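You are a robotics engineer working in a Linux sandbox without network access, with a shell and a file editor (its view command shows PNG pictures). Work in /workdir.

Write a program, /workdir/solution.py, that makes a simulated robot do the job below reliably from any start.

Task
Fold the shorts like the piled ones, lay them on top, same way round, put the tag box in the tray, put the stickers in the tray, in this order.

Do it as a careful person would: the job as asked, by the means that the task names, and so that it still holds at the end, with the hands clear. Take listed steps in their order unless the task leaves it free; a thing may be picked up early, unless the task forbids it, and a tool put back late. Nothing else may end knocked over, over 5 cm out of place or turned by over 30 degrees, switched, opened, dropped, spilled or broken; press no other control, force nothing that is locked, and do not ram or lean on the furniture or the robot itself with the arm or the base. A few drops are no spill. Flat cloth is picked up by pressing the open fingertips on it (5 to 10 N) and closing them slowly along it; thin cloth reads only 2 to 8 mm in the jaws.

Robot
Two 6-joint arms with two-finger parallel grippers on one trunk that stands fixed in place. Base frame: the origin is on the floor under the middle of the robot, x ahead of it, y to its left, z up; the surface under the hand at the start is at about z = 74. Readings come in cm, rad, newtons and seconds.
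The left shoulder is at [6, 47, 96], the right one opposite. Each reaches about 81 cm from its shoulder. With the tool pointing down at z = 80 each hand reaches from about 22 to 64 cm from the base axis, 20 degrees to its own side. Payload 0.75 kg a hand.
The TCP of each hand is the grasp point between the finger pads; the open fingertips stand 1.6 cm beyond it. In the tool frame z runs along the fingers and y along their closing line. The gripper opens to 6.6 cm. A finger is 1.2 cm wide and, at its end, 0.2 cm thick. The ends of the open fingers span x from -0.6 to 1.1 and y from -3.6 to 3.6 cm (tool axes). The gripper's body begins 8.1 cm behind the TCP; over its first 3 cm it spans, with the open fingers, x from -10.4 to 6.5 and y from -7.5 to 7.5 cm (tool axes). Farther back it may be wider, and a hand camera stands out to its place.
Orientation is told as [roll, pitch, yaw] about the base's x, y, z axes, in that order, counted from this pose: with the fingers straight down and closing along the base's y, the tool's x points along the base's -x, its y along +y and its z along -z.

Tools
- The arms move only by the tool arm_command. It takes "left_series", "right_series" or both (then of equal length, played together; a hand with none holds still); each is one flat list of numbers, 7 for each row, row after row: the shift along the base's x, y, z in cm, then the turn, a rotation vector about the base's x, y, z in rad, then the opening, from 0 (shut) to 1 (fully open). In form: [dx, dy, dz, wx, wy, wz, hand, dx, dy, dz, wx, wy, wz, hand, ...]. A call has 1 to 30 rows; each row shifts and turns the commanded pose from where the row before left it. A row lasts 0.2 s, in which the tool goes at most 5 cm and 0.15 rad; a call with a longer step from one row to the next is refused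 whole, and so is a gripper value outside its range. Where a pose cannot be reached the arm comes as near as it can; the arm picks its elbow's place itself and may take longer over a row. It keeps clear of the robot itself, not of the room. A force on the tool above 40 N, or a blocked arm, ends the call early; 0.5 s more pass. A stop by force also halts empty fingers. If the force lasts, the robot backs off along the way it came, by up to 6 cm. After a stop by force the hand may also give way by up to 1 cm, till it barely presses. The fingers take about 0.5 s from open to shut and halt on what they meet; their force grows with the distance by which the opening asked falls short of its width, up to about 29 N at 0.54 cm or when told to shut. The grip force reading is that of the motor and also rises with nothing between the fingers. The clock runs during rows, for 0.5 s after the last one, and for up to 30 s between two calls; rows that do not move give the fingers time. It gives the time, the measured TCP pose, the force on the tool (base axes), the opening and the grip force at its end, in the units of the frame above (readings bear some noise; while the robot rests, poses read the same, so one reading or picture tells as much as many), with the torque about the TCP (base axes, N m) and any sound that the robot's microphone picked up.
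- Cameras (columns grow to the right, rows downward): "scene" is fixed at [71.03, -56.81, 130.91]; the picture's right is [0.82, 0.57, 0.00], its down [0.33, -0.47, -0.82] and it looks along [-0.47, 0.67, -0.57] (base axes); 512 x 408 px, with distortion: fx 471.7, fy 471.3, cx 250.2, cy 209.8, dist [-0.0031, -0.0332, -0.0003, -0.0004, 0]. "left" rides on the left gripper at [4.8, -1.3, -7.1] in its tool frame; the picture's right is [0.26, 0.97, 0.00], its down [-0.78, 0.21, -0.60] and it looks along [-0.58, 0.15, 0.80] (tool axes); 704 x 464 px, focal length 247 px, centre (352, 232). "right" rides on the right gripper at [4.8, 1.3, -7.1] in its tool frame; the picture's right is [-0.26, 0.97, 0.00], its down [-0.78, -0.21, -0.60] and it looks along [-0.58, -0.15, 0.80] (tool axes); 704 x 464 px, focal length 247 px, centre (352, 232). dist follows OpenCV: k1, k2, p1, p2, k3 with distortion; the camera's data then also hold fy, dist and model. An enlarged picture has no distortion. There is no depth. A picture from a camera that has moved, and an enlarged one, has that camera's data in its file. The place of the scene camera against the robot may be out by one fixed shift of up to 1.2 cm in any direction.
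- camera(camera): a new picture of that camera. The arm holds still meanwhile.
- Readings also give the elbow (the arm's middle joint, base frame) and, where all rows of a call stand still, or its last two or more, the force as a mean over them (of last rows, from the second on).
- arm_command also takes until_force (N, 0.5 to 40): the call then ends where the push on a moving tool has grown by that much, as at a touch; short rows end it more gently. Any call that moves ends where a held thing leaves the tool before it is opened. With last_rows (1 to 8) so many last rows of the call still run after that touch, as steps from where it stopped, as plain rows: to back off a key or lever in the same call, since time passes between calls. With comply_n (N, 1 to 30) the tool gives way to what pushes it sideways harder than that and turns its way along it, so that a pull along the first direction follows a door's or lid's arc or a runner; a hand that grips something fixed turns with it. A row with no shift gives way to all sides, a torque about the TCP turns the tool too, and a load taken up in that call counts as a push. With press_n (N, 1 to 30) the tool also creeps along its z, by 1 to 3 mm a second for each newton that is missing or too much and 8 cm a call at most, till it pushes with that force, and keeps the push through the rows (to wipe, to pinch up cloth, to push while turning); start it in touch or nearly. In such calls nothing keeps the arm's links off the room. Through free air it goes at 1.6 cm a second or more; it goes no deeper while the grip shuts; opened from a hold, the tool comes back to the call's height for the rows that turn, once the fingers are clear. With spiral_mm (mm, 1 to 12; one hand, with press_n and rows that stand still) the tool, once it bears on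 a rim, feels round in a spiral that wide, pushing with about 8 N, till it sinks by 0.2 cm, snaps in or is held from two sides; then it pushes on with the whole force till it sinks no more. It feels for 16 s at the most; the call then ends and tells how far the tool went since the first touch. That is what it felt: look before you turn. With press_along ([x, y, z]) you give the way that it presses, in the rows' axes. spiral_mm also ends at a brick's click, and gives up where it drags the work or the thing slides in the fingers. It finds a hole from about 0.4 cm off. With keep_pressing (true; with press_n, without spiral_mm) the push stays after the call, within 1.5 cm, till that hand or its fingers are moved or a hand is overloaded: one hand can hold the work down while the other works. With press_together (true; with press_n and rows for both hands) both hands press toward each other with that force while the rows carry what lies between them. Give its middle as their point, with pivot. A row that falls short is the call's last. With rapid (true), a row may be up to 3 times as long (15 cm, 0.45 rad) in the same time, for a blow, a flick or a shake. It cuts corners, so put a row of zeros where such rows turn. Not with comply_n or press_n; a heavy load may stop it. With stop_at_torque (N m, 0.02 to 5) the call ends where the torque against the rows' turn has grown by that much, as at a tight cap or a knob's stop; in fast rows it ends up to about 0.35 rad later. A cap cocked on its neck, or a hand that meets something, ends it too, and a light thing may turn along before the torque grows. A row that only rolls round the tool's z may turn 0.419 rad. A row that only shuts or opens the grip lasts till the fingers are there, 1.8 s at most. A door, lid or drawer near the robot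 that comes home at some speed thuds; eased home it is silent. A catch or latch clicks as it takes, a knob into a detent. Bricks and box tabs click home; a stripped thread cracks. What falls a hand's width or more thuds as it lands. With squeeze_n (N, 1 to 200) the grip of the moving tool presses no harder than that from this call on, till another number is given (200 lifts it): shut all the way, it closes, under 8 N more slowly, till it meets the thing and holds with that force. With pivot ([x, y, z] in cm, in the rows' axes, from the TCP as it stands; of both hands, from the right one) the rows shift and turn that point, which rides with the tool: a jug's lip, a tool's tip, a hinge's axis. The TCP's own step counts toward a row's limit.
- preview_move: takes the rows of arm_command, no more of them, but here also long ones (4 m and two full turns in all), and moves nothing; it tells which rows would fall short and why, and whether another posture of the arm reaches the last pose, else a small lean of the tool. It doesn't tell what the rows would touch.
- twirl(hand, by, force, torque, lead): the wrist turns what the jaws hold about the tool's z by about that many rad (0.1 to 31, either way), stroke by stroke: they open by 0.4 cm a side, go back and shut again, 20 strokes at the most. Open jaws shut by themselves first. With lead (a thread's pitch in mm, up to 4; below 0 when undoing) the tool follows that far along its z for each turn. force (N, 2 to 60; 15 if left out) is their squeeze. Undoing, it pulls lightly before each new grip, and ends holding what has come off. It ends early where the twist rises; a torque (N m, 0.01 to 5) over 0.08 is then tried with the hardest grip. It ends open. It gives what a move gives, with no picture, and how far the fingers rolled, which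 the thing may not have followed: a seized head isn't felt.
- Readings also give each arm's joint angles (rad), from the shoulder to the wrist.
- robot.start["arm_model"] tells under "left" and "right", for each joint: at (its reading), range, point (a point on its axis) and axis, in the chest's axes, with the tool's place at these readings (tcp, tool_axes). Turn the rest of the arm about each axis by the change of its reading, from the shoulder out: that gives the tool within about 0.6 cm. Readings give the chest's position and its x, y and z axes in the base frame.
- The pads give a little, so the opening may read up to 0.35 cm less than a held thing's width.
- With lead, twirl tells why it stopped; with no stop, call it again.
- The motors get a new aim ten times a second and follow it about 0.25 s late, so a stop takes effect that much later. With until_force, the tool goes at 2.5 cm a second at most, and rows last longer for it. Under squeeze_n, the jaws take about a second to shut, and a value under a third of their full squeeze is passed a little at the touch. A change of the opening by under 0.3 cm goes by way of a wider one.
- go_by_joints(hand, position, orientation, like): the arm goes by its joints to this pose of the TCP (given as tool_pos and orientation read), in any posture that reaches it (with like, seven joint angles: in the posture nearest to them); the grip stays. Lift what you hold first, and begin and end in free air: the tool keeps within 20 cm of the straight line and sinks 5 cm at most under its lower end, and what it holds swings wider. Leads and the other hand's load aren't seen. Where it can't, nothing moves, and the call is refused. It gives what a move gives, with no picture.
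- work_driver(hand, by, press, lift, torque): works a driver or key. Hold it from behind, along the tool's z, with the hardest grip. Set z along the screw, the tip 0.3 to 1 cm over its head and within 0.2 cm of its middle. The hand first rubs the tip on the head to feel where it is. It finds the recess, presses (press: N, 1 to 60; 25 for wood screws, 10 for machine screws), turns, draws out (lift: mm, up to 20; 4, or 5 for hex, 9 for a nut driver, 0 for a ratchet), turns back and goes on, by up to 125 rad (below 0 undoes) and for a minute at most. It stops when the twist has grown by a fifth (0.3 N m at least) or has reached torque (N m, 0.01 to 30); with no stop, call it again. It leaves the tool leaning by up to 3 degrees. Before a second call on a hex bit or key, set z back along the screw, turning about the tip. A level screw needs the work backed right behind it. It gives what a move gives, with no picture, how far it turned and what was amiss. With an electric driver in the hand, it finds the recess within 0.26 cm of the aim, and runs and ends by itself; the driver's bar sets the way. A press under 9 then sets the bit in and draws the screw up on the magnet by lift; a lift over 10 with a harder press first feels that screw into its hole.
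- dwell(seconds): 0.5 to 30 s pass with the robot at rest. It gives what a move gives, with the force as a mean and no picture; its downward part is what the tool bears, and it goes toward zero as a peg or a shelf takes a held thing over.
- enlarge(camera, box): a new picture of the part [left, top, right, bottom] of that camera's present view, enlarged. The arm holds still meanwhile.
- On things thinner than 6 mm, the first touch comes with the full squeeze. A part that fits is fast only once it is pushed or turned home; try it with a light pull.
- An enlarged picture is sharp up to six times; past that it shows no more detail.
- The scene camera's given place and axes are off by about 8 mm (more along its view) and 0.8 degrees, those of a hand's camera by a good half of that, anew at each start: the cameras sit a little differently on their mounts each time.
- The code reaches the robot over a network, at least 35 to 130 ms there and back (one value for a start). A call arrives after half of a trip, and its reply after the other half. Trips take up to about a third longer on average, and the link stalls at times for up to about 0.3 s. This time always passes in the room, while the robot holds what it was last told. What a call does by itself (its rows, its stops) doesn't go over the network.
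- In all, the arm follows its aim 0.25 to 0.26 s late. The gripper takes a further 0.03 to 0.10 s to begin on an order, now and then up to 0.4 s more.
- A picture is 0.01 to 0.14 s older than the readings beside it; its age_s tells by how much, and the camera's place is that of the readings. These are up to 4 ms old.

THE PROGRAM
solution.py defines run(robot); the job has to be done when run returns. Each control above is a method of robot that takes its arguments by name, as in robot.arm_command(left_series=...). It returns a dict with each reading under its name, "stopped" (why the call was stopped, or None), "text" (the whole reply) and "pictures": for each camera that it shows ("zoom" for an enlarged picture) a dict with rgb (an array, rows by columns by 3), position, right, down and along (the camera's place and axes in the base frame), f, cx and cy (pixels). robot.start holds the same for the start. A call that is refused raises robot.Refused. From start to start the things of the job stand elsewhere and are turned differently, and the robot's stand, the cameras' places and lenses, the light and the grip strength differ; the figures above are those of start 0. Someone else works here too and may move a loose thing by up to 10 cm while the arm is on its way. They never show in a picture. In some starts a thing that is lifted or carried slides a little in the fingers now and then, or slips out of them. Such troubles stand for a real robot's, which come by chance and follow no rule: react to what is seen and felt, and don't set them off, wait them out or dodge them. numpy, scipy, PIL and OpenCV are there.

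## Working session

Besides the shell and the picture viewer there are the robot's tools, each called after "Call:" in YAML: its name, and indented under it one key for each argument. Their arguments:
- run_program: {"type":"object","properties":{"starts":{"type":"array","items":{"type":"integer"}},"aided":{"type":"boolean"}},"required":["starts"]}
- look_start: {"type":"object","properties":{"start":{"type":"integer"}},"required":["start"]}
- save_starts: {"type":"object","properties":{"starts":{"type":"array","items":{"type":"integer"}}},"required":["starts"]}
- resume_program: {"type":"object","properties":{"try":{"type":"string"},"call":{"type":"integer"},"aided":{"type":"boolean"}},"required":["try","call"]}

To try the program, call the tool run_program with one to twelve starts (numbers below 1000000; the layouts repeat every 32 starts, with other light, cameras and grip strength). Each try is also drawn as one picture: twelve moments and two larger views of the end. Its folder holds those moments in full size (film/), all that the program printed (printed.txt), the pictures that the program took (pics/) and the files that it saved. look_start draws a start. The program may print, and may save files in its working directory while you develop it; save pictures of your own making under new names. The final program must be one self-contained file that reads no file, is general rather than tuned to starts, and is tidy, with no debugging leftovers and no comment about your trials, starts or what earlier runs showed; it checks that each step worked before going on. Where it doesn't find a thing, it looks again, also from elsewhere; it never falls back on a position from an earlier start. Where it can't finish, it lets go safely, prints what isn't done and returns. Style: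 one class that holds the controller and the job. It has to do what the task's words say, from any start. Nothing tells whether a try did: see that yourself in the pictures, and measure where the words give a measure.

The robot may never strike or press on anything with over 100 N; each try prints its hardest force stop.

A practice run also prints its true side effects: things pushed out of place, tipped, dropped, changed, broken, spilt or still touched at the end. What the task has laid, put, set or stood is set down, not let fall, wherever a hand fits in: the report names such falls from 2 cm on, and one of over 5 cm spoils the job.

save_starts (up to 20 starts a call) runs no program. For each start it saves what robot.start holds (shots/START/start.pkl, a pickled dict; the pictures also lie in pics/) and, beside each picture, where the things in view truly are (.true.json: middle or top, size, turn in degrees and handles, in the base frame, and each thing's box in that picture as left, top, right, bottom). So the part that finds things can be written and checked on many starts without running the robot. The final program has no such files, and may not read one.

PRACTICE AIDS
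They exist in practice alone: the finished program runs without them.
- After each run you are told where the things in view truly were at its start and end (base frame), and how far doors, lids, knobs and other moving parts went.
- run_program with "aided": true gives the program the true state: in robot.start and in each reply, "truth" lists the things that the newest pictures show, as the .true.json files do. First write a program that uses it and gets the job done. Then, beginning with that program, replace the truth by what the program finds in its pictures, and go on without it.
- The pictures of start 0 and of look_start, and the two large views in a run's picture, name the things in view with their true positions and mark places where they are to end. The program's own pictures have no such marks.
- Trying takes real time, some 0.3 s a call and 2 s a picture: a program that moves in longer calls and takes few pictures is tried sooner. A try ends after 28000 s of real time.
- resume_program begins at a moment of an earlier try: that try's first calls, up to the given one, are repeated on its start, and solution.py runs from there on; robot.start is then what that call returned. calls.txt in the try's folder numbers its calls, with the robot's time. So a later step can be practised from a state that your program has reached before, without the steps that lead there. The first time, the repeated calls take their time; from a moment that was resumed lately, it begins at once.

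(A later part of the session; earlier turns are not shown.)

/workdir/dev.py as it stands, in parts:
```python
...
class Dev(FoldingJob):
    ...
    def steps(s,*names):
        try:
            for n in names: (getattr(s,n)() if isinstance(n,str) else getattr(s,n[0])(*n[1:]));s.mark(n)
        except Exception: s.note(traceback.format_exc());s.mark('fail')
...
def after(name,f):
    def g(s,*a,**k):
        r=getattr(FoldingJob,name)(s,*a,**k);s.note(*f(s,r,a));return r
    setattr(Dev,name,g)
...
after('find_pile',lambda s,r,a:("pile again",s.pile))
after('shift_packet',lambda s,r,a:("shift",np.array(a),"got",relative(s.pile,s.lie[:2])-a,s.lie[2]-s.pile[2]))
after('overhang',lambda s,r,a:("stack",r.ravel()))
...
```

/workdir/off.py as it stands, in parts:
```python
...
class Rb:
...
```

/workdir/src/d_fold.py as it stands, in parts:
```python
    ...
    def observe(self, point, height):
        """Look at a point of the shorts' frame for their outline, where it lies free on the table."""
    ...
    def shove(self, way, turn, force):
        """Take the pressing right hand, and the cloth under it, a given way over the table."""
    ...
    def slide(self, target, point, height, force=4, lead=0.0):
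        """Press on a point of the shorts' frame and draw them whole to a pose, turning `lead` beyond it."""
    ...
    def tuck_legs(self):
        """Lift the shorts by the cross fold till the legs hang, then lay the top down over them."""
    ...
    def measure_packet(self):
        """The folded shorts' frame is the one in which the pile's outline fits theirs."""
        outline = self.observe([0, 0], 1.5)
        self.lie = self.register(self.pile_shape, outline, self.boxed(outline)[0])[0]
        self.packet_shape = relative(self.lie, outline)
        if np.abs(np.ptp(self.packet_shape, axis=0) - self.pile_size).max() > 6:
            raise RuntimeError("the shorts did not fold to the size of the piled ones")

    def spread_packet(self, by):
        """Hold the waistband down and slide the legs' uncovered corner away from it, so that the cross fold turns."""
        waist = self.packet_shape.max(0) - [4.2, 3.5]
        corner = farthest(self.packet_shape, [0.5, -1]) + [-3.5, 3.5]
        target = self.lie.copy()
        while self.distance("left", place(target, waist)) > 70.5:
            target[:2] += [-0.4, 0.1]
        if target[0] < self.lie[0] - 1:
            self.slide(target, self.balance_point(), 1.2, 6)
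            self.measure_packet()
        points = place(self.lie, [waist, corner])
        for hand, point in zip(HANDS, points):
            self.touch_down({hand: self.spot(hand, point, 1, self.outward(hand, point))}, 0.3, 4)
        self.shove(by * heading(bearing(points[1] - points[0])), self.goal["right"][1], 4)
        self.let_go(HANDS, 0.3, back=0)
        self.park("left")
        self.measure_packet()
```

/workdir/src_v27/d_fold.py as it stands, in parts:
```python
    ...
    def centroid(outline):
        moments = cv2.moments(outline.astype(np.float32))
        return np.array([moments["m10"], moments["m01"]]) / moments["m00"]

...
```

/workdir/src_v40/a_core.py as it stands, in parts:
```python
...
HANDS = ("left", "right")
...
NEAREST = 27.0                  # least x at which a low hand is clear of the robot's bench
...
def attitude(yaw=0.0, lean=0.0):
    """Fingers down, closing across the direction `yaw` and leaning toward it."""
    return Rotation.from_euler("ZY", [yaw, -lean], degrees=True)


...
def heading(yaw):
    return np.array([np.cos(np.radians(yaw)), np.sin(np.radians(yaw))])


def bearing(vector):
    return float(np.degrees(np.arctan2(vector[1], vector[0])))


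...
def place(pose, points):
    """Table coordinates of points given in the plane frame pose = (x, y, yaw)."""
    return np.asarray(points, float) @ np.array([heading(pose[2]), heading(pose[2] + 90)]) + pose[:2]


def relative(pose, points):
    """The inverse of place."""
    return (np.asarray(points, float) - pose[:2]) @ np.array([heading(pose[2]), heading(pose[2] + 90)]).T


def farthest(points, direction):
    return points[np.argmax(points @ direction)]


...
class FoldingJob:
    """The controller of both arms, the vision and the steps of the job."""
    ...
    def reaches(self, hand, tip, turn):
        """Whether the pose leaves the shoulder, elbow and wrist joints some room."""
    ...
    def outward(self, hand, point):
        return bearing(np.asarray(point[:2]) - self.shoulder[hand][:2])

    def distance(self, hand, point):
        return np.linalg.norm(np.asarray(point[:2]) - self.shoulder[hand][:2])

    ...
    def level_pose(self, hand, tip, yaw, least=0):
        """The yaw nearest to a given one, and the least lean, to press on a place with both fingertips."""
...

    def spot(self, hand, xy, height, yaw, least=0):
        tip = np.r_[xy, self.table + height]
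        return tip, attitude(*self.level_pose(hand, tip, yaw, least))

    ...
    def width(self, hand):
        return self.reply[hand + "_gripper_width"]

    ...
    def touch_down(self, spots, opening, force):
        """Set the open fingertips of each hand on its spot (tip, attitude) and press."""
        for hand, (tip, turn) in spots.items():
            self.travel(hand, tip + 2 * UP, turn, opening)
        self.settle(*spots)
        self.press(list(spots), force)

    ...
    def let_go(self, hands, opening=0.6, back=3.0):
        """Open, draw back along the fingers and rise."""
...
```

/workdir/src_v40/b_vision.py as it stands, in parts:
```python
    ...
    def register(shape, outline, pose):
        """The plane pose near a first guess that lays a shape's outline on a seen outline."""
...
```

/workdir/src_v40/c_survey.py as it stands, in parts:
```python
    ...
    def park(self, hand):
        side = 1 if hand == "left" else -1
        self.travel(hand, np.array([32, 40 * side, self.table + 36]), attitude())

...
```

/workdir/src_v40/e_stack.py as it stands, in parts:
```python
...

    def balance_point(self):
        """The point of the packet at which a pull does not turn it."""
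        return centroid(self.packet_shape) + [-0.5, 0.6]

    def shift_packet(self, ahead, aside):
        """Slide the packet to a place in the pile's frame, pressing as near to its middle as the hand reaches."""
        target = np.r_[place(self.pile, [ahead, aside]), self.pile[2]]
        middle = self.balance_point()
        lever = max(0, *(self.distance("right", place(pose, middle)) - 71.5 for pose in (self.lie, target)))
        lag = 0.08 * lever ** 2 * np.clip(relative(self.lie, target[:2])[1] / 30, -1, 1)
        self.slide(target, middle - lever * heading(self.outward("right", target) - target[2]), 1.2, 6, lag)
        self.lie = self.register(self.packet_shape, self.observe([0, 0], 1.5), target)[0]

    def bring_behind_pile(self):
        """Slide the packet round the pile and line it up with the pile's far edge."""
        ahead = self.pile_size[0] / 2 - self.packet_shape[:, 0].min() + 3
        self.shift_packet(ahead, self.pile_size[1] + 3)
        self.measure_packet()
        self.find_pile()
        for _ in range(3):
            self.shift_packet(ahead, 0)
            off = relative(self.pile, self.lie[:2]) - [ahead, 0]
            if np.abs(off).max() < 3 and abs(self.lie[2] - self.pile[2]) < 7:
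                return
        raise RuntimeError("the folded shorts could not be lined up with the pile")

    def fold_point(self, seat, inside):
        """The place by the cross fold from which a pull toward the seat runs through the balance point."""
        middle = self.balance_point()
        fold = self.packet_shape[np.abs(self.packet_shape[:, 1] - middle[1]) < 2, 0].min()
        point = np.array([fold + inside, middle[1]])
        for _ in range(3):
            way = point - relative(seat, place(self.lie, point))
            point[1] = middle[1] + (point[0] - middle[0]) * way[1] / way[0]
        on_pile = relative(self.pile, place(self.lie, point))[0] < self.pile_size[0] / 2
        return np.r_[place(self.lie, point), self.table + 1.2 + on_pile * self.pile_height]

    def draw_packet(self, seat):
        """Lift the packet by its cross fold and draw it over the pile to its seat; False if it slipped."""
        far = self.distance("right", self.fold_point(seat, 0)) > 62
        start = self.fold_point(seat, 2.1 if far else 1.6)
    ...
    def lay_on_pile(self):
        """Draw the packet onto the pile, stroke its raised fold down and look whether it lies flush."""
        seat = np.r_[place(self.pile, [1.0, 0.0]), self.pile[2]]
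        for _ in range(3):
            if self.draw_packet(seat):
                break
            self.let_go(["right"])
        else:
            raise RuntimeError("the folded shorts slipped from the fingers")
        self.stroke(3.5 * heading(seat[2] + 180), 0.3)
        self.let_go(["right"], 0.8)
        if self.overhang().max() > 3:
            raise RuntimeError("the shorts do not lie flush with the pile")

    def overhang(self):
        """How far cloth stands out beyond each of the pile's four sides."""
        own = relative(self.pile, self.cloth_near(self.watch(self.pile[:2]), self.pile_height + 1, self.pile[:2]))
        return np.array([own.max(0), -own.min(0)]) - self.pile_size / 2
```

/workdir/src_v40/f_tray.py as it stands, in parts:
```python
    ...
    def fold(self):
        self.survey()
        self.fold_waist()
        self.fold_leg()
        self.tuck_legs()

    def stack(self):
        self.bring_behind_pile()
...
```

```bash
cd /workdir && python3 - <<'E'
s=open('src/d_fold.py').read()
i=s.index('    def spread_packet')
s=s[:i]+'''    def balance_point(self):
        """The point of the packet at which a pull does not turn it."""
        return centroid(self.packet_shape) + [-0.5, 0.6]

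    def shift_packet(self, target):
        """Slide the packet to a pose, pressing as near to its middle as the hand reaches."""
        middle = self.balance_point()
        lever = max(0, *(self.distance("right", place(pose, middle)) - 71.5 for pose in (self.lie, target)))
        lag = 0.08 * lever ** 2 * np.clip(relative(self.lie, target[:2])[1] / 30, -1, 1)
        self.slide(target, middle - lever * heading(self.outward("right", target) - target[2]), 1.2, 6, lag)
        self.lie = self.register(self.packet_shape, self.observe([0, 0], 1.5), target)[0]

    def spread_points(self):
        """A place on the waistband beyond the legs, and one on the legs beside the top."""
        return place(self.lie, [self.packet_shape.max(0) - [4.4, 3.2],
                                farthest(self.packet_shape, [0.5, -1]) + [-3.5, 3.5]])

    def spread_packet(self, by):
        """Hold the waistband down and slide the legs away from it, so that the cross fold turns."""
        points = self.spread_points()
        for hand, point in zip(HANDS, points):
            self.touch_down({hand: self.spot(hand, point, 1, self.outward(hand, point))}, 0.3, 4)
        self.shove(by * heading(bearing(points[1] - points[0])), self.goal["right"][1], 4)
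        self.let_go(HANDS, 0.3, back=0)
        self.park("left")
        self.measure_packet()

    def square_packet(self):
        """Correct a skewed cross fold, which shows in the packet's width."""
        near_left = [max(self.first_lie[0], NEAREST - 2) - 1, min(self.first_lie[1] + self.hem_width - 1, 5)]
        for _ in range(3):
            lacking = self.hem_width - 0.2 - np.ptp(self.packet_shape[:, 1])
            if abs(lacking) < 0.75:
                return
            if self.distance("left", self.spread_points()[0]) > 72.5:
                self.shift_packet(np.r_[near_left + self.pile_size * [0.5, -0.5], 0])
            else:
                self.spread_packet(np.clip(lacking / (0.75 if lacking > 0 else 0.5), -3.5, 3.5))

'''
open('src/d_fold.py','w').write(s)
s=open('src/e_stack.py').read()
a=s.index('    def balance_point');b=s.index('    def bring_behind_pile')
s=s[:a]+'''    def by_pile(self, ahead, aside):
        """The pose at a place of the pile's frame, turned like the pile."""
        return np.r_[place(self.pile, [ahead, aside]), self.pile[2]]

'''+s[b:]
s=s.replace("self.shift_packet(ahead, self.pile_size[1] + 3)","self.shift_packet(self.by_pile(ahead, self.pile_size[1] + 3))").replace("self.shift_packet(ahead, 0)","self.shift_packet(self.by_pile(ahead, 0))")
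s=s.replace("seat = np.r_[place(self.pile, [1.0, 0.0]), self.pile[2]]","seat = self.by_pile(0.9, 0)").replace("self.overhang().max() > 3","self.overhang().max() > 4")
open('src/e_stack.py','w').write(s)
s=open('src/f_tray.py').read()
s=s.replace("        self.tuck_legs()\n","        self.tuck_legs()\n        self.square_packet()\n")
open('src/f_tray.py','w').write(s)
s=open('dev.py').read()
s=s.replace('''("shift",np.array(a),"got",relative(s.pile,s.lie[:2])-a,s.lie[2]-s.pile[2])''','''("shift",a[0],"got",s.lie-a[0])''')
s+='''after('spread_packet',lambda s,r,a:("spread",float(a[0])))\n'''
open('dev.py','w').write(s)
E
cat > x3.py <<'E'
def run(robot):
    j=Dev(robot);k=which(robot);j.P=dict(skew=0.5 if k%2 else -0.5)
    base=j.tuck_points
    j.tuck_points=lambda:np.array(base())+[[j.P['skew'],0],[-j.P['skew'],0]]
    j.steps('survey','fold_waist','fold_leg','tuck_legs','square_packet','bring_behind_pile','draw_onto_pile','show')
E
python3 - <<'E'
from off import *
j=FoldingJob(Rb(14))
for d in (68,70,71,72,72.5,73,73.5,74,75):
    p=j.shoulder['left'][:2]+d*heading(-55)
    try: print(d,j.level_pose('left',np.r_[p,75],-55))
    except Exception as e: print(d,e)
E
ls shots | tr '\n' ' '; python3 mk2.py x3.py
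```

```text
68 (np.float64(-55.0), 26)
70 (np.float64(-55.0), 34)
71 (np.float64(-55.0), 38)
72 (np.float64(-55.0), 44)
72.5 the left hand cannot press at [ 48. -12.  75.]
73 the left hand cannot press at [ 48. -13.  75.]
73.5 the left hand cannot press at [ 48. -13.  75.]
74 the left hand cannot press at [ 48. -14.  75.]
75 the left hand cannot press at [ 49. -14.  75.]
0 1 10 11 12 13 14 15 16 17 18 19 2 20 21 22 23 24 25 26 27 28 29 3 30 31 4 5 6 7 8 9 undefined: set()
```

```bash
cd /workdir && python3 - <<'E'
s=open('src/d_fold.py').read()
s=s.replace('''NEAREST - 2) - 1, min(self.first_lie[1] + self.hem_width - 1, 5)]''','''NEAREST - 2) - 1.5, min(self.first_lie[1] + self.hem_width - 0.5, 5)]''')
s=s.replace('''            if self.distance("left", self.spread_points()[0]) > 72.5:
                self.shift_packet(np.r_[near_left + self.pile_size * [0.5, -0.5], 0])
            else:
                self.spread_packet(np.clip(lacking / (0.75 if lacking > 0 else 0.5), -3.5, 3.5))
''','''            if all(map(self.can_press, HANDS, self.spread_points())):
                self.spread_packet(np.clip(lacking / (0.75 if lacking > 0 else 0.5), -3.5, 3.5))
            else:
                self.shift_packet(np.r_[near_left + self.pile_size * [0.5, -0.5], 0])
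''')
open('src/d_fold.py','w').write(s)
s=open('src/a_core.py').read()
s=s.replace('''    def spot(self,''','''    def can_press(self, hand, xy):
        yaw = self.outward(hand, xy)
        return any(self.reaches(hand, np.r_[xy, self.table], attitude(yaw, lean)) for lean in range(45))

    def spot(self,''')
open('src/a_core.py','w').write(s)
E
python3 mk2.py x3.py
```

```text
undefined: set()
```

Call:
run_program:
  starts: [46,47,122,62,40,48,33,115,42,56,124,98]
  aided: true

```text
start 46: the program crashed; ended at 68 s after 53 calls; force stops 0; side effects: none; picture: runs/042_start46/film.png
truly, at the start (base frame, cm): red shorts middle [48.8, -38.0, 74.3], its own corners (two of the hem, then the upper outer ends) [[25.0, -6.3, 74.6], [25.0, -69.7, 74.6], [73.0, -57.8, 74.7], [72.9, -18.5, 75.1]], the middle of its top edge [73.0, -38.0, 74.2], 100% lying open; tag box middle [33.0, 21.7, 75.4], turned 142.0 degrees; order tray top [48.0, 6.0, 74.4], turned -90.0 degrees; stickers middle [34.6, -0.9, 75.3], turned 122.0 degrees; tray middle [48.0, 6.0, 76.0], turned -90.0 degrees
truly, at the end (base frame, cm): red shorts middle [48.8, -38.0, 74.3], its own corners (two of the hem, then the upper outer ends) [[25.0, -6.3, 74.6], [25.0, -69.7, 74.6], [73.0, -57.8, 74.7], [72.9, -18.5, 75.1]], the middle of its top edge [73.0, -38.0, 74.2], 100% lying open; tag box middle [33.0, 21.7, 75.4], turned 142.0 degrees; order tray top [48.0, 6.0, 74.4], turned -90.0 degrees; stickers middle [34.6, -0.9, 75.3], turned 122.0 degrees; folded red shorts middle [42.7, -87.4, 76.4], turned -82.0 degrees; folded red shorts middle [42.3, -88.3, 74.8], turned -85.0 degrees
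Traceback (most recent call last):
  File "solution.py", line 1071, in steps
    for n in names: (getattr(s,n)() if isinstance(n,str) else getattr(s,n[0])(*n[1:]));s.mark(n)
                                                                                       ~~~~~~^^^
  File "solution.py", line 1051, in mark
    pickle.dump({k:v for k,v in s.__dict__.items() if k not in('robot','reply','V')},open(f'state{s.robot.n}.pkl','wb'))
    ~~~~~~~~~~~^^^^^^^^^^^^^^^^^^^^^^^^^^^^^^^^^^^^^^^^^^^^^^^^^^^^^^^^^^^^^^^^^^^^^^^^^^^^^^^^^^^^^^^^^^^^^^^^^^^^^^^^^
AttributeError: Can't get local object 'run.<locals>.<lambda>'

During handling of the above exception, another exception occurred:

Traceback (most recent call last):
  File "solution.py", line 1120, in run
    j.steps('survey','fold_waist','fold_leg','tuck_legs','square_packet','bring_behind_pile','draw_onto_pile','show')
    ~~~~~~~^^^^^^^^^^^^^^^^^^^^^^^^^^^^^^^^^^^^^^^^^^^^^^^^^^^^^^^^^^^^^^^^^^^^^^^^^^^^^^^^^^^^^^^^^^^^^^^^^^^^^^^^^^
  File "solution.py", line 1072, in steps
    except Exception: s.note(traceback.format_exc());s.mark('fail')
                                                     ~~~~~~^^^^^^^^
  File "solution.py", line 1051, in mark
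    pickle.dump({k:v for k,v in s.__dict__.items() if k not in('robot','reply','V')},open(f'state{s.robot.n}.pkl','wb'))
    ~~~~~~~~~~~^^^^^^^^^^^^^^^^^^^^^^^^^^^^^^^^^^^^^^^^^^^^^^^^^^^^^^^^^^^^^^^^^^^^^^^^^^^^^^^^^^^^^^^^^^^^^^^^^^^^^^^^^
AttributeError: Can't get local object 'run.<locals>.<lambda>'

start 47: the program crashed; ended at 66 s after 53 calls; force stops 0; side effects: none; picture: runs/042_start47/film.png
truly, at the start (base frame, cm): red shorts middle [48.8, -38.0, 74.3], its own corners (two of the hem, then the upper outer ends) [[25.0, -6.3, 74.6], [25.0, -69.7, 74.6], [73.0, -57.8, 74.7], [72.9, -18.5, 75.1]], the middle of its top edge [73.0, -38.0, 74.2], 100% lying open; tag box middle [33.7, 9.7, 75.4], turned 105.0 degrees; order tray top [48.0, 6.0, 74.4], turned -90.0 degrees; stickers middle [32.0, -1.5, 75.3], turned 155.0 degrees; tray middle [48.0, 6.0, 76.0], turned -90.0 degrees
truly, at the end (base frame, cm): red shorts middle [48.8, -38.0, 74.3], its own corners (two of the hem, then the upper outer ends) [[25.0, -6.3, 74.6], [25.0, -69.7, 74.6], [73.0, -57.8, 74.7], [72.9, -18.5, 75.1]], the middle of its top edge [73.0, -38.0, 74.2], 100% lying open; tag box middle [33.7, 9.7, 75.4], turned 105.0 degrees; order tray top [48.0, 6.0, 74.4], turned -90.0 degrees; stickers middle [32.0, -1.5, 75.3], turned 155.0 degrees; folded red shorts middle [42.5, -87.4, 76.4], turned -92.0 degrees; folded red shorts middle [41.7, -88.4, 74.8], turned -95.0 degrees
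Traceback (most recent call last):
  File "solution.py", line 1071, in steps
    for n in names: (getattr(s,n)() if isinstance(n,str) else getattr(s,n[0])(*n[1:]));s.mark(n)
                                                                                       ~~~~~~^^^
  File "solution.py", line 1051, in mark
    pickle.dump({k:v for k,v in s.__dict__.items() if k not in('robot','reply','V')},open(f'state{s.robot.n}.pkl','wb'))
    ~~~~~~~~~~~^^^^^^^^^^^^^^^^^^^^^^^^^^^^^^^^^^^^^^^^^^^^^^^^^^^^^^^^^^^^^^^^^^^^^^^^^^^^^^^^^^^^^^^^^^^^^^^^^^^^^^^^^
AttributeError: Can't get local object 'run.<locals>.<lambda>'

During handling of the above exception, another exception occurred:

Traceback (most recent call last):
  File "solution.py", line 1120, in run
    j.steps('survey','fold_waist','fold_leg','tuck_legs','square_packet','bring_behind_pile','draw_onto_pile','show')
    ~~~~~~~^^^^^^^^^^^^^^^^^^^^^^^^^^^^^^^^^^^^^^^^^^^^^^^^^^^^^^^^^^^^^^^^^^^^^^^^^^^^^^^^^^^^^^^^^^^^^^^^^^^^^^^^^^
  File "solution.py", line 1072, in steps
    except Exception: s.note(traceback.format_exc());s.mark('fail')
                                                     ~~~~~~^^^^^^^^
  File "solution.py", line 1051, in mark
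    pickle.dump({k:v for k,v in s.__dict__.items() if k not in('robot','reply','V')},open(f'state{s.robot.n}.pkl','wb'))
    ~~~~~~~~~~~^^^^^^^^^^^^^^^^^^^^^^^^^^^^^^^^^^^^^^^^^^^^^^^^^^^^^^^^^^^^^^^^^^^^^^^^^^^^^^^^^^^^^^^^^^^^^^^^^^^^^^^^^
AttributeError: Can't get local object 'run.<locals>.<lambda>'

start 122: the program crashed; ended at 71 s after 54 calls; force stops 0; side effects: none; picture: runs/042_start122/film.png
truly, at the start (base frame, cm): red shorts middle [48.8, -38.0, 74.3], its own corners (two of the hem, then the upper outer ends) [[25.0, -6.3, 74.6], [25.0, -69.7, 74.6], [73.0, -57.8, 74.7], [72.9, -18.5, 75.1]], the middle of its top edge [73.0, -38.0, 74.2], 100% lying open; tag box middle [34.4, 12.5, 75.4], turned 113.0 degrees; order tray top [48.0, 6.0, 74.4], turned -90.0 degrees; stickers middle [32.5, 2.0, 75.3], turned 33.0 degrees; tray middle [48.0, 6.0, 76.0], turned -90.0 degrees
truly, at the end (base frame, cm): red shorts middle [48.8, -38.0, 74.3], its own corners (two of the hem, then the upper outer ends) [[25.0, -6.3, 74.6], [25.0, -69.7, 74.6], [73.0, -57.8, 74.7], [72.9, -18.5, 75.1]], the middle of its top edge [73.0, -38.0, 74.2], 100% lying open; tag box middle [34.4, 12.5, 75.4], turned 113.0 degrees; order tray top [48.0, 6.0, 74.4], turned -90.0 degrees; stickers middle [32.5, 2.0, 75.3], turned 33.0 degrees; folded red shorts middle [44.1, -88.3, 76.4], turned -93.0 degrees; folded red shorts middle [43.2, -89.3, 74.8], turned -95.0 degrees
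Traceback (most recent call last):
  File "solution.py", line 1071, in steps
    for n in names: (getattr(s,n)() if isinstance(n,str) else getattr(s,n[0])(*n[1:]));s.mark(n)
                                                                                       ~~~~~~^^^
  File "solution.py", line 1051, in mark
    pickle.dump({k:v for k,v in s.__dict__.items() if k not in('robot','reply','V')},open(f'state{s.robot.n}.pkl','wb'))
    ~~~~~~~~~~~^^^^^^^^^^^^^^^^^^^^^^^^^^^^^^^^^^^^^^^^^^^^^^^^^^^^^^^^^^^^^^^^^^^^^^^^^^^^^^^^^^^^^^^^^^^^^^^^^^^^^^^^^
AttributeError: Can't get local object 'run.<locals>.<lambda>'

During handling of the above exception, another exception occurred:

Traceback (most recent call last):
  File "solution.py", line 1120, in run
    j.steps('survey','fold_waist','fold_leg','tuck_legs','square_packet','bring_behind_pile','draw_onto_pile','show')
    ~~~~~~~^^^^^^^^^^^^^^^^^^^^^^^^^^^^^^^^^^^^^^^^^^^^^^^^^^^^^^^^^^^^^^^^^^^^^^^^^^^^^^^^^^^^^^^^^^^^^^^^^^^^^^^^^^
  File "solution.py", line 1072, in steps
    except Exception: s.note(traceback.format_exc());s.mark('fail')
                                                     ~~~~~~^^^^^^^^
  File "solution.py", line 1051, in mark
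    pickle.dump({k:v for k,v in s.__dict__.items() if k not in('robot','reply','V')},open(f'state{s.robot.n}.pkl','wb'))
    ~~~~~~~~~~~^^^^^^^^^^^^^^^^^^^^^^^^^^^^^^^^^^^^^^^^^^^^^^^^^^^^^^^^^^^^^^^^^^^^^^^^^^^^^^^^^^^^^^^^^^^^^^^^^^^^^^^^^
AttributeError: Can't get local object 'run.<locals>.<lambda>'

start 62: the program crashed; ended at 72 s after 55 calls; force stops 0; side effects: none; picture: runs/042_start62/film.png
truly, at the start (base frame, cm): red shorts middle [48.8, -38.0, 74.3], its own corners (two of the hem, then the upper outer ends) [[25.0, -6.3, 74.6], [25.0, -69.7, 74.6], [73.0, -57.8, 74.7], [72.9, -18.5, 75.1]], the middle of its top edge [73.0, -38.0, 74.2], 100% lying open; tag box middle [41.7, 21.8, 75.4], turned 177.0 degrees; order tray top [48.0, 6.0, 74.4], turned -90.0 degrees; stickers middle [34.7, 0.8, 75.3], turned 110.0 degrees; tray middle [48.0, 6.0, 76.0], turned -90.0 degrees
truly, at the end (base frame, cm): red shorts middle [48.8, -38.0, 74.3], its own corners (two of the hem, then the upper outer ends) [[25.0, -6.3, 74.6], [25.0, -69.7, 74.6], [73.0, -57.8, 74.7], [72.9, -18.5, 75.1]], the middle of its top edge [73.0, -38.0, 74.2], 100% lying open; tag box middle [41.7, 21.8, 75.4], turned 177.0 degrees; order tray top [48.0, 6.0, 74.4], turned -90.0 degrees; stickers middle [34.7, 0.8, 75.3], turned 110.0 degrees; folded red shorts middle [42.4, -87.8, 76.4], turned -86.0 degrees; folded red shorts middle [41.8, -88.9, 74.8], turned -89.0 degrees
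Traceback (most recent call last):
  File "solution.py", line 1071, in steps
    for n in names: (getattr(s,n)() if isinstance(n,str) else getattr(s,n[0])(*n[1:]));s.mark(n)
                                                                                       ~~~~~~^^^
  File "solution.py", line 1051, in mark
    pickle.dump({k:v for k,v in s.__dict__.items() if k not in('robot','reply','V')},open(f'state{s.robot.n}.pkl','wb'))
    ~~~~~~~~~~~^^^^^^^^^^^^^^^^^^^^^^^^^^^^^^^^^^^^^^^^^^^^^^^^^^^^^^^^^^^^^^^^^^^^^^^^^^^^^^^^^^^^^^^^^^^^^^^^^^^^^^^^^
AttributeError: Can't get local object 'run.<locals>.<lambda>'

During handling of the above exception, another exception occurred:

Traceback (most recent call last):
  File "solution.py", line 1120, in run
    j.steps('survey','fold_waist','fold_leg','tuck_legs','square_packet','bring_behind_pile','draw_onto_pile','show')
    ~~~~~~~^^^^^^^^^^^^^^^^^^^^^^^^^^^^^^^^^^^^^^^^^^^^^^^^^^^^^^^^^^^^^^^^^^^^^^^^^^^^^^^^^^^^^^^^^^^^^^^^^^^^^^^^^^
  File "solution.py", line 1072, in steps
    except Exception: s.note(traceback.format_exc());s.mark('fail')
                                                     ~~~~~~^^^^^^^^
  File "solution.py", line 1051, in mark
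    pickle.dump({k:v for k,v in s.__dict__.items() if k not in('robot','reply','V')},open(f'state{s.robot.n}.pkl','wb'))
    ~~~~~~~~~~~^^^^^^^^^^^^^^^^^^^^^^^^^^^^^^^^^^^^^^^^^^^^^^^^^^^^^^^^^^^^^^^^^^^^^^^^^^^^^^^^^^^^^^^^^^^^^^^^^^^^^^^^^
AttributeError: Can't get local object 'run.<locals>.<lambda>'

start 40: the program crashed; ended at 74 s after 55 calls; force stops 0; side effects: none; picture: runs/042_start40/film.png
truly, at the start (base frame, cm): red shorts middle [43.8, -33.0, 74.3], its own corners (two of the hem, then the upper outer ends) [[20.0, -1.3, 74.6], [20.0, -64.7, 74.6], [68.0, -52.8, 74.7], [67.9, -13.5, 75.1]], the middle of its top edge [68.0, -33.0, 74.2], 100% lying open; tag box middle [28.0, 23.1, 75.4], turned 15.0 degrees; order tray top [43.0, 11.0, 74.4], turned -90.0 degrees; stickers middle [24.3, 9.8, 75.3], turned -157.0 degrees; tray middle [43.0, 11.0, 76.0], turned -90.0 degrees
truly, at the end (base frame, cm): red shorts middle [43.8, -33.0, 74.3], its own corners (two of the hem, then the upper outer ends) [[20.0, -1.3, 74.6], [20.0, -64.7, 74.6], [68.0, -52.8, 74.7], [67.9, -13.5, 75.1]], the middle of its top edge [68.0, -33.0, 74.2], 100% lying open; tag box middle [28.0, 23.1, 75.4], turned 15.0 degrees; order tray top [43.0, 11.0, 74.4], turned -90.0 degrees; stickers middle [24.3, 9.8, 75.3], turned -157.0 degrees; folded red shorts middle [35.3, -82.9, 76.4], turned -86.0 degrees; folded red shorts middle [34.7, -84.0, 74.8], turned -89.0 degrees
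Traceback (most recent call last):
  File "solution.py", line 1071, in steps
    for n in names: (getattr(s,n)() if isinstance(n,str) else getattr(s,n[0])(*n[1:]));s.mark(n)
                                                                                       ~~~~~~^^^
  File "solution.py", line 1051, in mark
    pickle.dump({k:v for k,v in s.__dict__.items() if k not in('robot','reply','V')},open(f'state{s.robot.n}.pkl','wb'))
    ~~~~~~~~~~~^^^^^^^^^^^^^^^^^^^^^^^^^^^^^^^^^^^^^^^^^^^^^^^^^^^^^^^^^^^^^^^^^^^^^^^^^^^^^^^^^^^^^^^^^^^^^^^^^^^^^^^^^
AttributeError: Can't get local object 'run.<locals>.<lambda>'

During handling of the above exception, another exception occurred:

Traceback (most recent call last):
  File "solution.py", line 1120, in run
    j.steps('survey','fold_waist','fold_leg','tuck_legs','square_packet','bring_behind_pile','draw_onto_pile','show')
    ~~~~~~~^^^^^^^^^^^^^^^^^^^^^^^^^^^^^^^^^^^^^^^^^^^^^^^^^^^^^^^^^^^^^^^^^^^^^^^^^^^^^^^^^^^^^^^^^^^^^^^^^^^^^^^^^^
  File "solution.py", line 1072, in steps
    except Exception: s.note(traceback.format_exc());s.mark('fail')
                                                     ~~~~~~^^^^^^^^
  File "solution.py", line 1051, in mark
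    pickle.dump({k:v for k,v in s.__dict__.items() if k not in('robot','reply','V')},open(f'state{s.robot.n}.pkl','wb'))
    ~~~~~~~~~~~^^^^^^^^^^^^^^^^^^^^^^^^^^^^^^^^^^^^^^^^^^^^^^^^^^^^^^^^^^^^^^^^^^^^^^^^^^^^^^^^^^^^^^^^^^^^^^^^^^^^^^^^^
AttributeError: Can't get local object 'run.<locals>.<lambda>'

start 48: the program crashed; ended at 74 s after 55 calls; force stops 0; side effects: none; picture: runs/042_start48/film.png
truly, at the start (base frame, cm): red shorts middle [43.8, -33.0, 74.3], its own corners (two of the hem, then the upper outer ends) [[20.0, -1.3, 74.6], [20.0, -64.7, 74.6], [68.0, -52.8, 74.7], [67.9, -13.5, 75.1]], the middle of its top edge [68.0, -33.0, 74.2], 100% lying open; tag box middle [38.2, 24.6, 75.4], turned -177.0 degrees; order tray top [43.0, 11.0, 74.4], turned -90.0 degrees; stickers middle [23.7, 16.9, 75.3], turned 84.0 degrees; tray middle [43.0, 11.0, 76.0], turned -90.0 degrees
truly, at the end (base frame, cm): red shorts middle [43.8, -33.0, 74.3], its own corners (two of the hem, then the upper outer ends) [[20.0, -1.3, 74.6], [20.0, -64.7, 74.6], [68.0, -52.8, 74.7], [67.9, -13.5, 75.1]], the middle of its top edge [68.0, -33.0, 74.2], 100% lying open; tag box middle [38.2, 24.6, 75.4], turned -177.0 degrees; order tray top [43.0, 11.0, 74.4], turned -90.0 degrees; stickers middle [23.7, 16.9, 75.3], turned 84.0 degrees; folded red shorts middle [35.6, -82.4, 76.4], turned -96.0 degrees; folded red shorts middle [34.8, -82.9, 74.8], turned -99.0 degrees
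Traceback (most recent call last):
  File "solution.py", line 1071, in steps
    for n in names: (getattr(s,n)() if isinstance(n,str) else getattr(s,n[0])(*n[1:]));s.mark(n)
                                                                                       ~~~~~~^^^
  File "solution.py", line 1051, in mark
    pickle.dump({k:v for k,v in s.__dict__.items() if k not in('robot','reply','V')},open(f'state{s.robot.n}.pkl','wb'))
    ~~~~~~~~~~~^^^^^^^^^^^^^^^^^^^^^^^^^^^^^^^^^^^^^^^^^^^^^^^^^^^^^^^^^^^^^^^^^^^^^^^^^^^^^^^^^^^^^^^^^^^^^^^^^^^^^^^^^
AttributeError: Can't get local object 'run.<locals>.<lambda>'

During handling of the above exception, another exception occurred:

Traceback (most recent call last):
  File "solution.py", line 1120, in run
    j.steps('survey','fold_waist','fold_leg','tuck_legs','square_packet','bring_behind_pile','draw_onto_pile','show')
    ~~~~~~~^^^^^^^^^^^^^^^^^^^^^^^^^^^^^^^^^^^^^^^^^^^^^^^^^^^^^^^^^^^^^^^^^^^^^^^^^^^^^^^^^^^^^^^^^^^^^^^^^^^^^^^^^^
  File "solution.py", line 1072, in steps
    except Exception: s.note(traceback.format_exc());s.mark('fail')
                                                     ~~~~~~^^^^^^^^
  File "solution.py", line 1051, in mark
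    pickle.dump({k:v for k,v in s.__dict__.items() if k not in('robot','reply','V')},open(f'state{s.robot.n}.pkl','wb'))
    ~~~~~~~~~~~^^^^^^^^^^^^^^^^^^^^^^^^^^^^^^^^^^^^^^^^^^^^^^^^^^^^^^^^^^^^^^^^^^^^^^^^^^^^^^^^^^^^^^^^^^^^^^^^^^^^^^^^^
AttributeError: Can't get local object 'run.<locals>.<lambda>'

start 33: the program crashed; ended at 66 s after 53 calls; force stops 0; side effects: none; picture: runs/042_start33/film.png
truly, at the start (base frame, cm): red shorts middle [53.8, -28.0, 74.3], its own corners (two of the hem, then the upper outer ends) [[30.0, 3.7, 74.6], [30.0, -59.7, 74.6], [78.0, -47.8, 74.7], [77.9, -8.5, 75.1]], the middle of its top edge [78.0, -28.0, 74.2], 100% lying open; tag box middle [31.6, 14.6, 75.4], turned 27.0 degrees; order tray top [53.0, 16.0, 74.4], turned -90.0 degrees; stickers middle [40.9, 11.5, 75.3], turned 91.0 degrees; tray middle [53.0, 16.0, 76.0], turned -90.0 degrees
truly, at the end (base frame, cm): red shorts middle [53.8, -28.0, 74.3], its own corners (two of the hem, then the upper outer ends) [[30.0, 3.7, 74.6], [30.0, -59.7, 74.6], [78.0, -47.8, 74.7], [77.9, -8.5, 75.1]], the middle of its top edge [78.0, -28.0, 74.2], 100% lying open; tag box middle [31.6, 14.6, 75.4], turned 27.0 degrees; order tray top [53.0, 16.0, 74.4], turned -90.0 degrees; stickers middle [40.9, 11.5, 75.3], turned 91.0 degrees; folded red shorts middle [52.0, -78.6, 76.4], turned -90.0 degrees; folded red shorts middle [51.3, -79.9, 74.8], turned -93.0 degrees
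Traceback (most recent call last):
  File "solution.py", line 1071, in steps
    for n in names: (getattr(s,n)() if isinstance(n,str) else getattr(s,n[0])(*n[1:]));s.mark(n)
                                                                                       ~~~~~~^^^
  File "solution.py", line 1051, in mark
    pickle.dump({k:v for k,v in s.__dict__.items() if k not in('robot','reply','V')},open(f'state{s.robot.n}.pkl','wb'))
    ~~~~~~~~~~~^^^^^^^^^^^^^^^^^^^^^^^^^^^^^^^^^^^^^^^^^^^^^^^^^^^^^^^^^^^^^^^^^^^^^^^^^^^^^^^^^^^^^^^^^^^^^^^^^^^^^^^^^
AttributeError: Can't get local object 'run.<locals>.<lambda>'

During handling of the above exception, another exception occurred:

Traceback (most recent call last):
  File "solution.py", line 1120, in run
    j.steps('survey','fold_waist','fold_leg','tuck_legs','square_packet','bring_behind_pile','draw_onto_pile','show')
    ~~~~~~~^^^^^^^^^^^^^^^^^^^^^^^^^^^^^^^^^^^^^^^^^^^^^^^^^^^^^^^^^^^^^^^^^^^^^^^^^^^^^^^^^^^^^^^^^^^^^^^^^^^^^^^^^^
  File "solution.py", line 1072, in steps
    except Exception: s.note(traceback.format_exc());s.mark('fail')
                                                     ~~~~~~^^^^^^^^
  File "solution.py", line 1051, in mark
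    pickle.dump({k:v for k,v in s.__dict__.items() if k not in('robot','reply','V')},open(f'state{s.robot.n}.pkl','wb'))
    ~~~~~~~~~~~^^^^^^^^^^^^^^^^^^^^^^^^^^^^^^^^^^^^^^^^^^^^^^^^^^^^^^^^^^^^^^^^^^^^^^^^^^^^^^^^^^^^^^^^^^^^^^^^^^^^^^^^^
AttributeError: Can't get local object 'run.<locals>.<lambda>'

start 115: the program crashed; ended at 71 s after 56 calls; force stops 0; side effects: none; picture: runs/042_start115/film.png
truly, at the start (base frame, cm): red shorts middle [53.8, -28.0, 74.3], its own corners (two of the hem, then the upper outer ends) [[30.0, 3.7, 74.6], [30.0, -59.7, 74.6], [78.0, -47.8, 74.7], [77.9, -8.5, 75.1]], the middle of its top edge [78.0, -28.0, 74.2], 100% lying open; tag box middle [41.7, 30.0, 75.4], turned 110.0 degrees; order tray top [53.0, 16.0, 74.4], turned -90.0 degrees; stickers middle [39.2, 14.9, 75.3], turned -32.0 degrees; tray middle [53.0, 16.0, 76.0], turned -90.0 degrees
truly, at the end (base frame, cm): red shorts middle [53.8, -28.0, 74.3], its own corners (two of the hem, then the upper outer ends) [[30.0, 3.7, 74.6], [30.0, -59.7, 74.6], [78.0, -47.8, 74.7], [77.9, -8.5, 75.1]], the middle of its top edge [78.0, -28.0, 74.2], 100% lying open; tag box middle [41.7, 30.0, 75.4], turned 110.0 degrees; order tray top [53.0, 16.0, 74.4], turned -90.0 degrees; stickers middle [39.2, 14.9, 75.3], turned -32.0 degrees; folded red shorts middle [44.7, -78.1, 76.4], turned -87.0 degrees; folded red shorts middle [44.0, -79.4, 74.8], turned -90.0 degrees
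Traceback (most recent call last):
  File "solution.py", line 1071, in steps
    for n in names: (getattr(s,n)() if isinstance(n,str) else getattr(s,n[0])(*n[1:]));s.mark(n)
                                                                                       ~~~~~~^^^
  File "solution.py", line 1051, in mark
    pickle.dump({k:v for k,v in s.__dict__.items() if k not in('robot','reply','V')},open(f'state{s.robot.n}.pkl','wb'))
    ~~~~~~~~~~~^^^^^^^^^^^^^^^^^^^^^^^^^^^^^^^^^^^^^^^^^^^^^^^^^^^^^^^^^^^^^^^^^^^^^^^^^^^^^^^^^^^^^^^^^^^^^^^^^^^^^^^^^
AttributeError: Can't get local object 'run.<locals>.<lambda>'

During handling of the above exception, another exception occurred:

Traceback (most recent call last):
  File "solution.py", line 1120, in run
    j.steps('survey','fold_waist','fold_leg','tuck_legs','square_packet','bring_behind_pile','draw_onto_pile','show')
    ~~~~~~~^^^^^^^^^^^^^^^^^^^^^^^^^^^^^^^^^^^^^^^^^^^^^^^^^^^^^^^^^^^^^^^^^^^^^^^^^^^^^^^^^^^^^^^^^^^^^^^^^^^^^^^^^^
  File "solution.py", line 1072, in steps
    except Exception: s.note(traceback.format_exc());s.mark('fail')
                                                     ~~~~~~^^^^^^^^
  File "solution.py", line 1051, in mark
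    pickle.dump({k:v for k,v in s.__dict__.items() if k not in('robot','reply','V')},open(f'state{s.robot.n}.pkl','wb'))
    ~~~~~~~~~~~^^^^^^^^^^^^^^^^^^^^^^^^^^^^^^^^^^^^^^^^^^^^^^^^^^^^^^^^^^^^^^^^^^^^^^^^^^^^^^^^^^^^^^^^^^^^^^^^^^^^^^^^^
AttributeError: Can't get local object 'run.<locals>.<lambda>'

start 42: the program crashed; ended at 69 s after 54 calls; force stops 0; side effects: none; picture: runs/042_start42/film.png
truly, at the start (base frame, cm): red shorts middle [48.8, -33.0, 74.3], its own corners (two of the hem, then the upper outer ends) [[25.0, -1.3, 74.6], [25.0, -64.7, 74.6], [73.0, -52.8, 74.7], [72.9, -13.5, 75.1]], the middle of its top edge [73.0, -33.0, 74.2], 100% lying open; tag box middle [39.6, 23.3, 75.4], turned 172.0 degrees; order tray top [48.0, 11.0, 74.4], turned -90.0 degrees; stickers middle [35.1, 5.8, 75.3], turned 36.0 degrees; tray middle [48.0, 11.0, 76.0], turned -90.0 degrees
truly, at the end (base frame, cm): red shorts middle [48.8, -33.0, 74.3], its own corners (two of the hem, then the upper outer ends) [[25.0, -1.3, 74.6], [25.0, -64.7, 74.6], [73.0, -52.8, 74.7], [72.9, -13.5, 75.1]], the middle of its top edge [73.0, -33.0, 74.2], 100% lying open; tag box middle [39.6, 23.3, 75.4], turned 172.0 degrees; order tray top [48.0, 11.0, 74.4], turned -90.0 degrees; stickers middle [35.1, 5.8, 75.3], turned 36.0 degrees; folded red shorts middle [42.4, -83.3, 76.4], turned -85.0 degrees; folded red shorts middle [41.9, -84.3, 74.8], turned -88.0 degrees
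Traceback (most recent call last):
  File "solution.py", line 1071, in steps
    for n in names: (getattr(s,n)() if isinstance(n,str) else getattr(s,n[0])(*n[1:]));s.mark(n)
                                                                                       ~~~~~~^^^
  File "solution.py", line 1051, in mark
    pickle.dump({k:v for k,v in s.__dict__.items() if k not in('robot','reply','V')},open(f'state{s.robot.n}.pkl','wb'))
    ~~~~~~~~~~~^^^^^^^^^^^^^^^^^^^^^^^^^^^^^^^^^^^^^^^^^^^^^^^^^^^^^^^^^^^^^^^^^^^^^^^^^^^^^^^^^^^^^^^^^^^^^^^^^^^^^^^^^
AttributeError: Can't get local object 'run.<locals>.<lambda>'

During handling of the above exception, another exception occurred:

Traceback (most recent call last):
  File "solution.py", line 1120, in run
    j.steps('survey','fold_waist','fold_leg','tuck_legs','square_packet','bring_behind_pile','draw_onto_pile','show')
    ~~~~~~~^^^^^^^^^^^^^^^^^^^^^^^^^^^^^^^^^^^^^^^^^^^^^^^^^^^^^^^^^^^^^^^^^^^^^^^^^^^^^^^^^^^^^^^^^^^^^^^^^^^^^^^^^^
  File "solution.py", line 1072, in steps
    except Exception: s.note(traceback.format_exc());s.mark('fail')
                                                     ~~~~~~^^^^^^^^
  File "solution.py", line 1051, in mark
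    pickle.dump({k:v for k,v in s.__dict__.items() if k not in('robot','reply','V')},open(f'state{s.robot.n}.pkl','wb'))
    ~~~~~~~~~~~^^^^^^^^^^^^^^^^^^^^^^^^^^^^^^^^^^^^^^^^^^^^^^^^^^^^^^^^^^^^^^^^^^^^^^^^^^^^^^^^^^^^^^^^^^^^^^^^^^^^^^^^^
AttributeError: Can't get local object 'run.<locals>.<lambda>'

start 56: the program crashed; ended at 66 s after 54 calls; force stops 0; side effects: none; picture: runs/042_start56/film.png
truly, at the start (base frame, cm): red shorts middle [48.8, -33.0, 74.3], its own corners (two of the hem, then the upper outer ends) [[25.0, -1.3, 74.6], [25.0, -64.7, 74.6], [73.0, -52.8, 74.7], [72.9, -13.5, 75.1]], the middle of its top edge [73.0, -33.0, 74.2], 100% lying open; tag box middle [40.0, 27.9, 75.4], turned -122.0 degrees; order tray top [48.0, 11.0, 74.4], turned -90.0 degrees; stickers middle [34.1, 1.9, 75.3], turned -88.0 degrees; tray middle [48.0, 11.0, 76.0], turned -90.0 degrees
truly, at the end (base frame, cm): red shorts middle [48.8, -33.0, 74.3], its own corners (two of the hem, then the upper outer ends) [[25.0, -1.3, 74.6], [25.0, -64.7, 74.6], [73.0, -52.8, 74.7], [72.9, -13.5, 75.1]], the middle of its top edge [73.0, -33.0, 74.2], 100% lying open; tag box middle [40.0, 27.9, 75.4], turned -122.0 degrees; order tray top [48.0, 11.0, 74.4], turned -90.0 degrees; stickers middle [34.1, 1.9, 75.3], turned -88.0 degrees; folded red shorts middle [40.6, -82.9, 76.4], turned -91.0 degrees; folded red shorts middle [39.8, -84.1, 74.8], turned -93.0 degrees
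Traceback (most recent call last):
  File "solution.py", line 1071, in steps
    for n in names: (getattr(s,n)() if isinstance(n,str) else getattr(s,n[0])(*n[1:]));s.mark(n)
                                                                                       ~~~~~~^^^
  File "solution.py", line 1051, in mark
    pickle.dump({k:v for k,v in s.__dict__.items() if k not in('robot','reply','V')},open(f'state{s.robot.n}.pkl','wb'))
    ~~~~~~~~~~~^^^^^^^^^^^^^^^^^^^^^^^^^^^^^^^^^^^^^^^^^^^^^^^^^^^^^^^^^^^^^^^^^^^^^^^^^^^^^^^^^^^^^^^^^^^^^^^^^^^^^^^^^
AttributeError: Can't get local object 'run.<locals>.<lambda>'

During handling of the above exception, another exception occurred:

Traceback (most recent call last):
  File "solution.py", line 1120, in run
    j.steps('survey','fold_waist','fold_leg','tuck_legs','square_packet','bring_behind_pile','draw_onto_pile','show')
    ~~~~~~~^^^^^^^^^^^^^^^^^^^^^^^^^^^^^^^^^^^^^^^^^^^^^^^^^^^^^^^^^^^^^^^^^^^^^^^^^^^^^^^^^^^^^^^^^^^^^^^^^^^^^^^^^^
  File "solution.py", line 1072, in steps
    except Exception: s.note(traceback.format_exc());s.mark('fail')
                                                     ~~~~~~^^^^^^^^
  File "solution.py", line 1051, in mark
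    pickle.dump({k:v for k,v in s.__dict__.items() if k not in('robot','reply','V')},open(f'state{s.robot.n}.pkl','wb'))
    ~~~~~~~~~~~^^^^^^^^^^^^^^^^^^^^^^^^^^^^^^^^^^^^^^^^^^^^^^^^^^^^^^^^^^^^^^^^^^^^^^^^^^^^^^^^^^^^^^^^^^^^^^^^^^^^^^^^^
AttributeError: Can't get local object 'run.<locals>.<lambda>'

start 124: the program crashed; ended at 70 s after 56 calls; force stops 0; side effects: none; picture: runs/042_start124/film.png
truly, at the start (base frame, cm): red shorts middle [43.8, -18.0, 74.3], its own corners (two of the hem, then the upper outer ends) [[20.0, 13.7, 74.6], [20.0, -49.7, 74.6], [68.0, -37.8, 74.7], [67.9, 1.5, 75.0]], the middle of its top edge [68.0, -18.0, 74.2], 100% lying open; tag box middle [23.8, 18.0, 75.4], turned -86.0 degrees; order tray top [43.0, 26.0, 74.4], turned -90.0 degrees; stickers middle [27.6, 40.4, 75.3], turned 147.0 degrees; tray middle [43.0, 26.0, 76.0], turned -90.0 degrees
truly, at the end (base frame, cm): red shorts middle [43.8, -18.0, 74.3], its own corners (two of the hem, then the upper outer ends) [[20.0, 13.7, 74.6], [20.0, -49.7, 74.6], [68.0, -37.8, 74.7], [67.9, 1.5, 75.0]], the middle of its top edge [68.0, -18.0, 74.2], 100% lying open; tag box middle [23.8, 18.0, 75.4], turned -86.0 degrees; order tray top [43.0, 26.0, 74.4], turned -90.0 degrees; stickers middle [27.6, 40.4, 75.3], turned 147.0 degrees; folded red shorts middle [37.6, -66.6, 76.4], turned -90.0 degrees; folded red shorts middle [36.8, -67.8, 74.8], turned -93.0 degrees; tray middle [43.0, 26.0, 76.0], turned -90.0 degrees
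Traceback (most recent call last):
  File "solution.py", line 1071, in steps
    for n in names: (getattr(s,n)() if isinstance(n,str) else getattr(s,n[0])(*n[1:]));s.mark(n)
                                                                                       ~~~~~~^^^
  File "solution.py", line 1051, in mark
    pickle.dump({k:v for k,v in s.__dict__.items() if k not in('robot','reply','V')},open(f'state{s.robot.n}.pkl','wb'))
    ~~~~~~~~~~~^^^^^^^^^^^^^^^^^^^^^^^^^^^^^^^^^^^^^^^^^^^^^^^^^^^^^^^^^^^^^^^^^^^^^^^^^^^^^^^^^^^^^^^^^^^^^^^^^^^^^^^^^
AttributeError: Can't get local object 'run.<locals>.<lambda>'

During handling of the above exception, another exception occurred:

Traceback (most recent call last):
  File "solution.py", line 1120, in run
    j.steps('survey','fold_waist','fold_leg','tuck_legs','square_packet','bring_behind_pile','draw_onto_pile','show')
    ~~~~~~~^^^^^^^^^^^^^^^^^^^^^^^^^^^^^^^^^^^^^^^^^^^^^^^^^^^^^^^^^^^^^^^^^^^^^^^^^^^^^^^^^^^^^^^^^^^^^^^^^^^^^^^^^^
  File "solution.py", line 1072, in steps
    except Exception: s.note(traceback.format_exc());s.mark('fail')
                                                     ~~~~~~^^^^^^^^
  File "solution.py", line 1051, in mark
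    pickle.dump({k:v for k,v in s.__dict__.items() if k not in('robot','reply','V')},open(f'state{s.robot.n}.pkl','wb'))
    ~~~~~~~~~~~^^^^^^^^^^^^^^^^^^^^^^^^^^^^^^^^^^^^^^^^^^^^^^^^^^^^^^^^^^^^^^^^^^^^^^^^^^^^^^^^^^^^^^^^^^^^^^^^^^^^^^^^^
AttributeError: Can't get local object 'run.<locals>.<lambda>'

start 98: the program crashed; ended at 74 s after 55 calls; force stops 0; side effects: none; picture: runs/042_start98/film.png
truly, at the start (base frame, cm): red shorts middle [53.8, -18.0, 74.3], its own corners (two of the hem, then the upper outer ends) [[30.0, 13.7, 74.6], [30.0, -49.7, 74.6], [78.0, -37.8, 74.7], [77.9, 1.5, 75.1]], the middle of its top edge [78.0, -18.0, 74.2], 100% lying open; tag box middle [37.5, 40.2, 75.4], turned -27.0 degrees; order tray top [53.0, 26.0, 74.4], turned -90.0 degrees; stickers middle [34.8, 24.2, 75.3], turned 170.0 degrees; tray middle [53.0, 26.0, 76.0], turned -90.0 degrees
truly, at the end (base frame, cm): red shorts middle [53.8, -18.0, 74.3], its own corners (two of the hem, then the upper outer ends) [[30.0, 13.7, 74.6], [30.0, -49.7, 74.6], [78.0, -37.8, 74.7], [77.9, 1.5, 75.1]], the middle of its top edge [78.0, -18.0, 74.2], 100% lying open; tag box middle [37.5, 40.2, 75.4], turned -27.0 degrees; order tray top [53.0, 26.0, 74.4], turned -90.0 degrees; stickers middle [34.8, 24.2, 75.3], turned 170.0 degrees; folded red shorts middle [43.9, -67.0, 76.4], turned -90.0 degrees; folded red shorts middle [43.2, -68.3, 74.8], turned -92.0 degrees; tray middle [53.0, 26.0, 76.0], turned -90.0 degrees
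Traceback (most recent call last):
  File "solution.py", line 1071, in steps
    for n in names: (getattr(s,n)() if isinstance(n,str) else getattr(s,n[0])(*n[1:]));s.mark(n)
                                                                                       ~~~~~~^^^
  File "solution.py", line 1051, in mark
    pickle.dump({k:v for k,v in s.__dict__.items() if k not in('robot','reply','V')},open(f'state{s.robot.n}.pkl','wb'))
    ~~~~~~~~~~~^^^^^^^^^^^^^^^^^^^^^^^^^^^^^^^^^^^^^^^^^^^^^^^^^^^^^^^^^^^^^^^^^^^^^^^^^^^^^^^^^^^^^^^^^^^^^^^^^^^^^^^^^
AttributeError: Can't get local object 'run.<locals>.<lambda>'

During handling of the above exception, another exception occurred:

Traceback (most recent call last):
  File "solution.py", line 1120, in run
    j.steps('survey','fold_waist','fold_leg','tuck_legs','square_packet','bring_behind_pile','draw_onto_pile','show')
    ~~~~~~~^^^^^^^^^^^^^^^^^^^^^^^^^^^^^^^^^^^^^^^^^^^^^^^^^^^^^^^^^^^^^^^^^^^^^^^^^^^^^^^^^^^^^^^^^^^^^^^^^^^^^^^^^^
  File "solution.py", line 1072, in steps
    except Exception: s.note(traceback.format_exc());s.mark('fail')
                                                     ~~~~~~^^^^^^^^
  File "solution.py", line 1051, in mark
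    pickle.dump({k:v for k,v in s.__dict__.items() if k not in('robot','reply','V')},open(f'state{s.robot.n}.pkl','wb'))
    ~~~~~~~~~~~^^^^^^^^^^^^^^^^^^^^^^^^^^^^^^^^^^^^^^^^^^^^^^^^^^^^^^^^^^^^^^^^^^^^^^^^^^^^^^^^^^^^^^^^^^^^^^^^^^^^^^^^^
AttributeError: Can't get local object 'run.<locals>.<lambda>'
```

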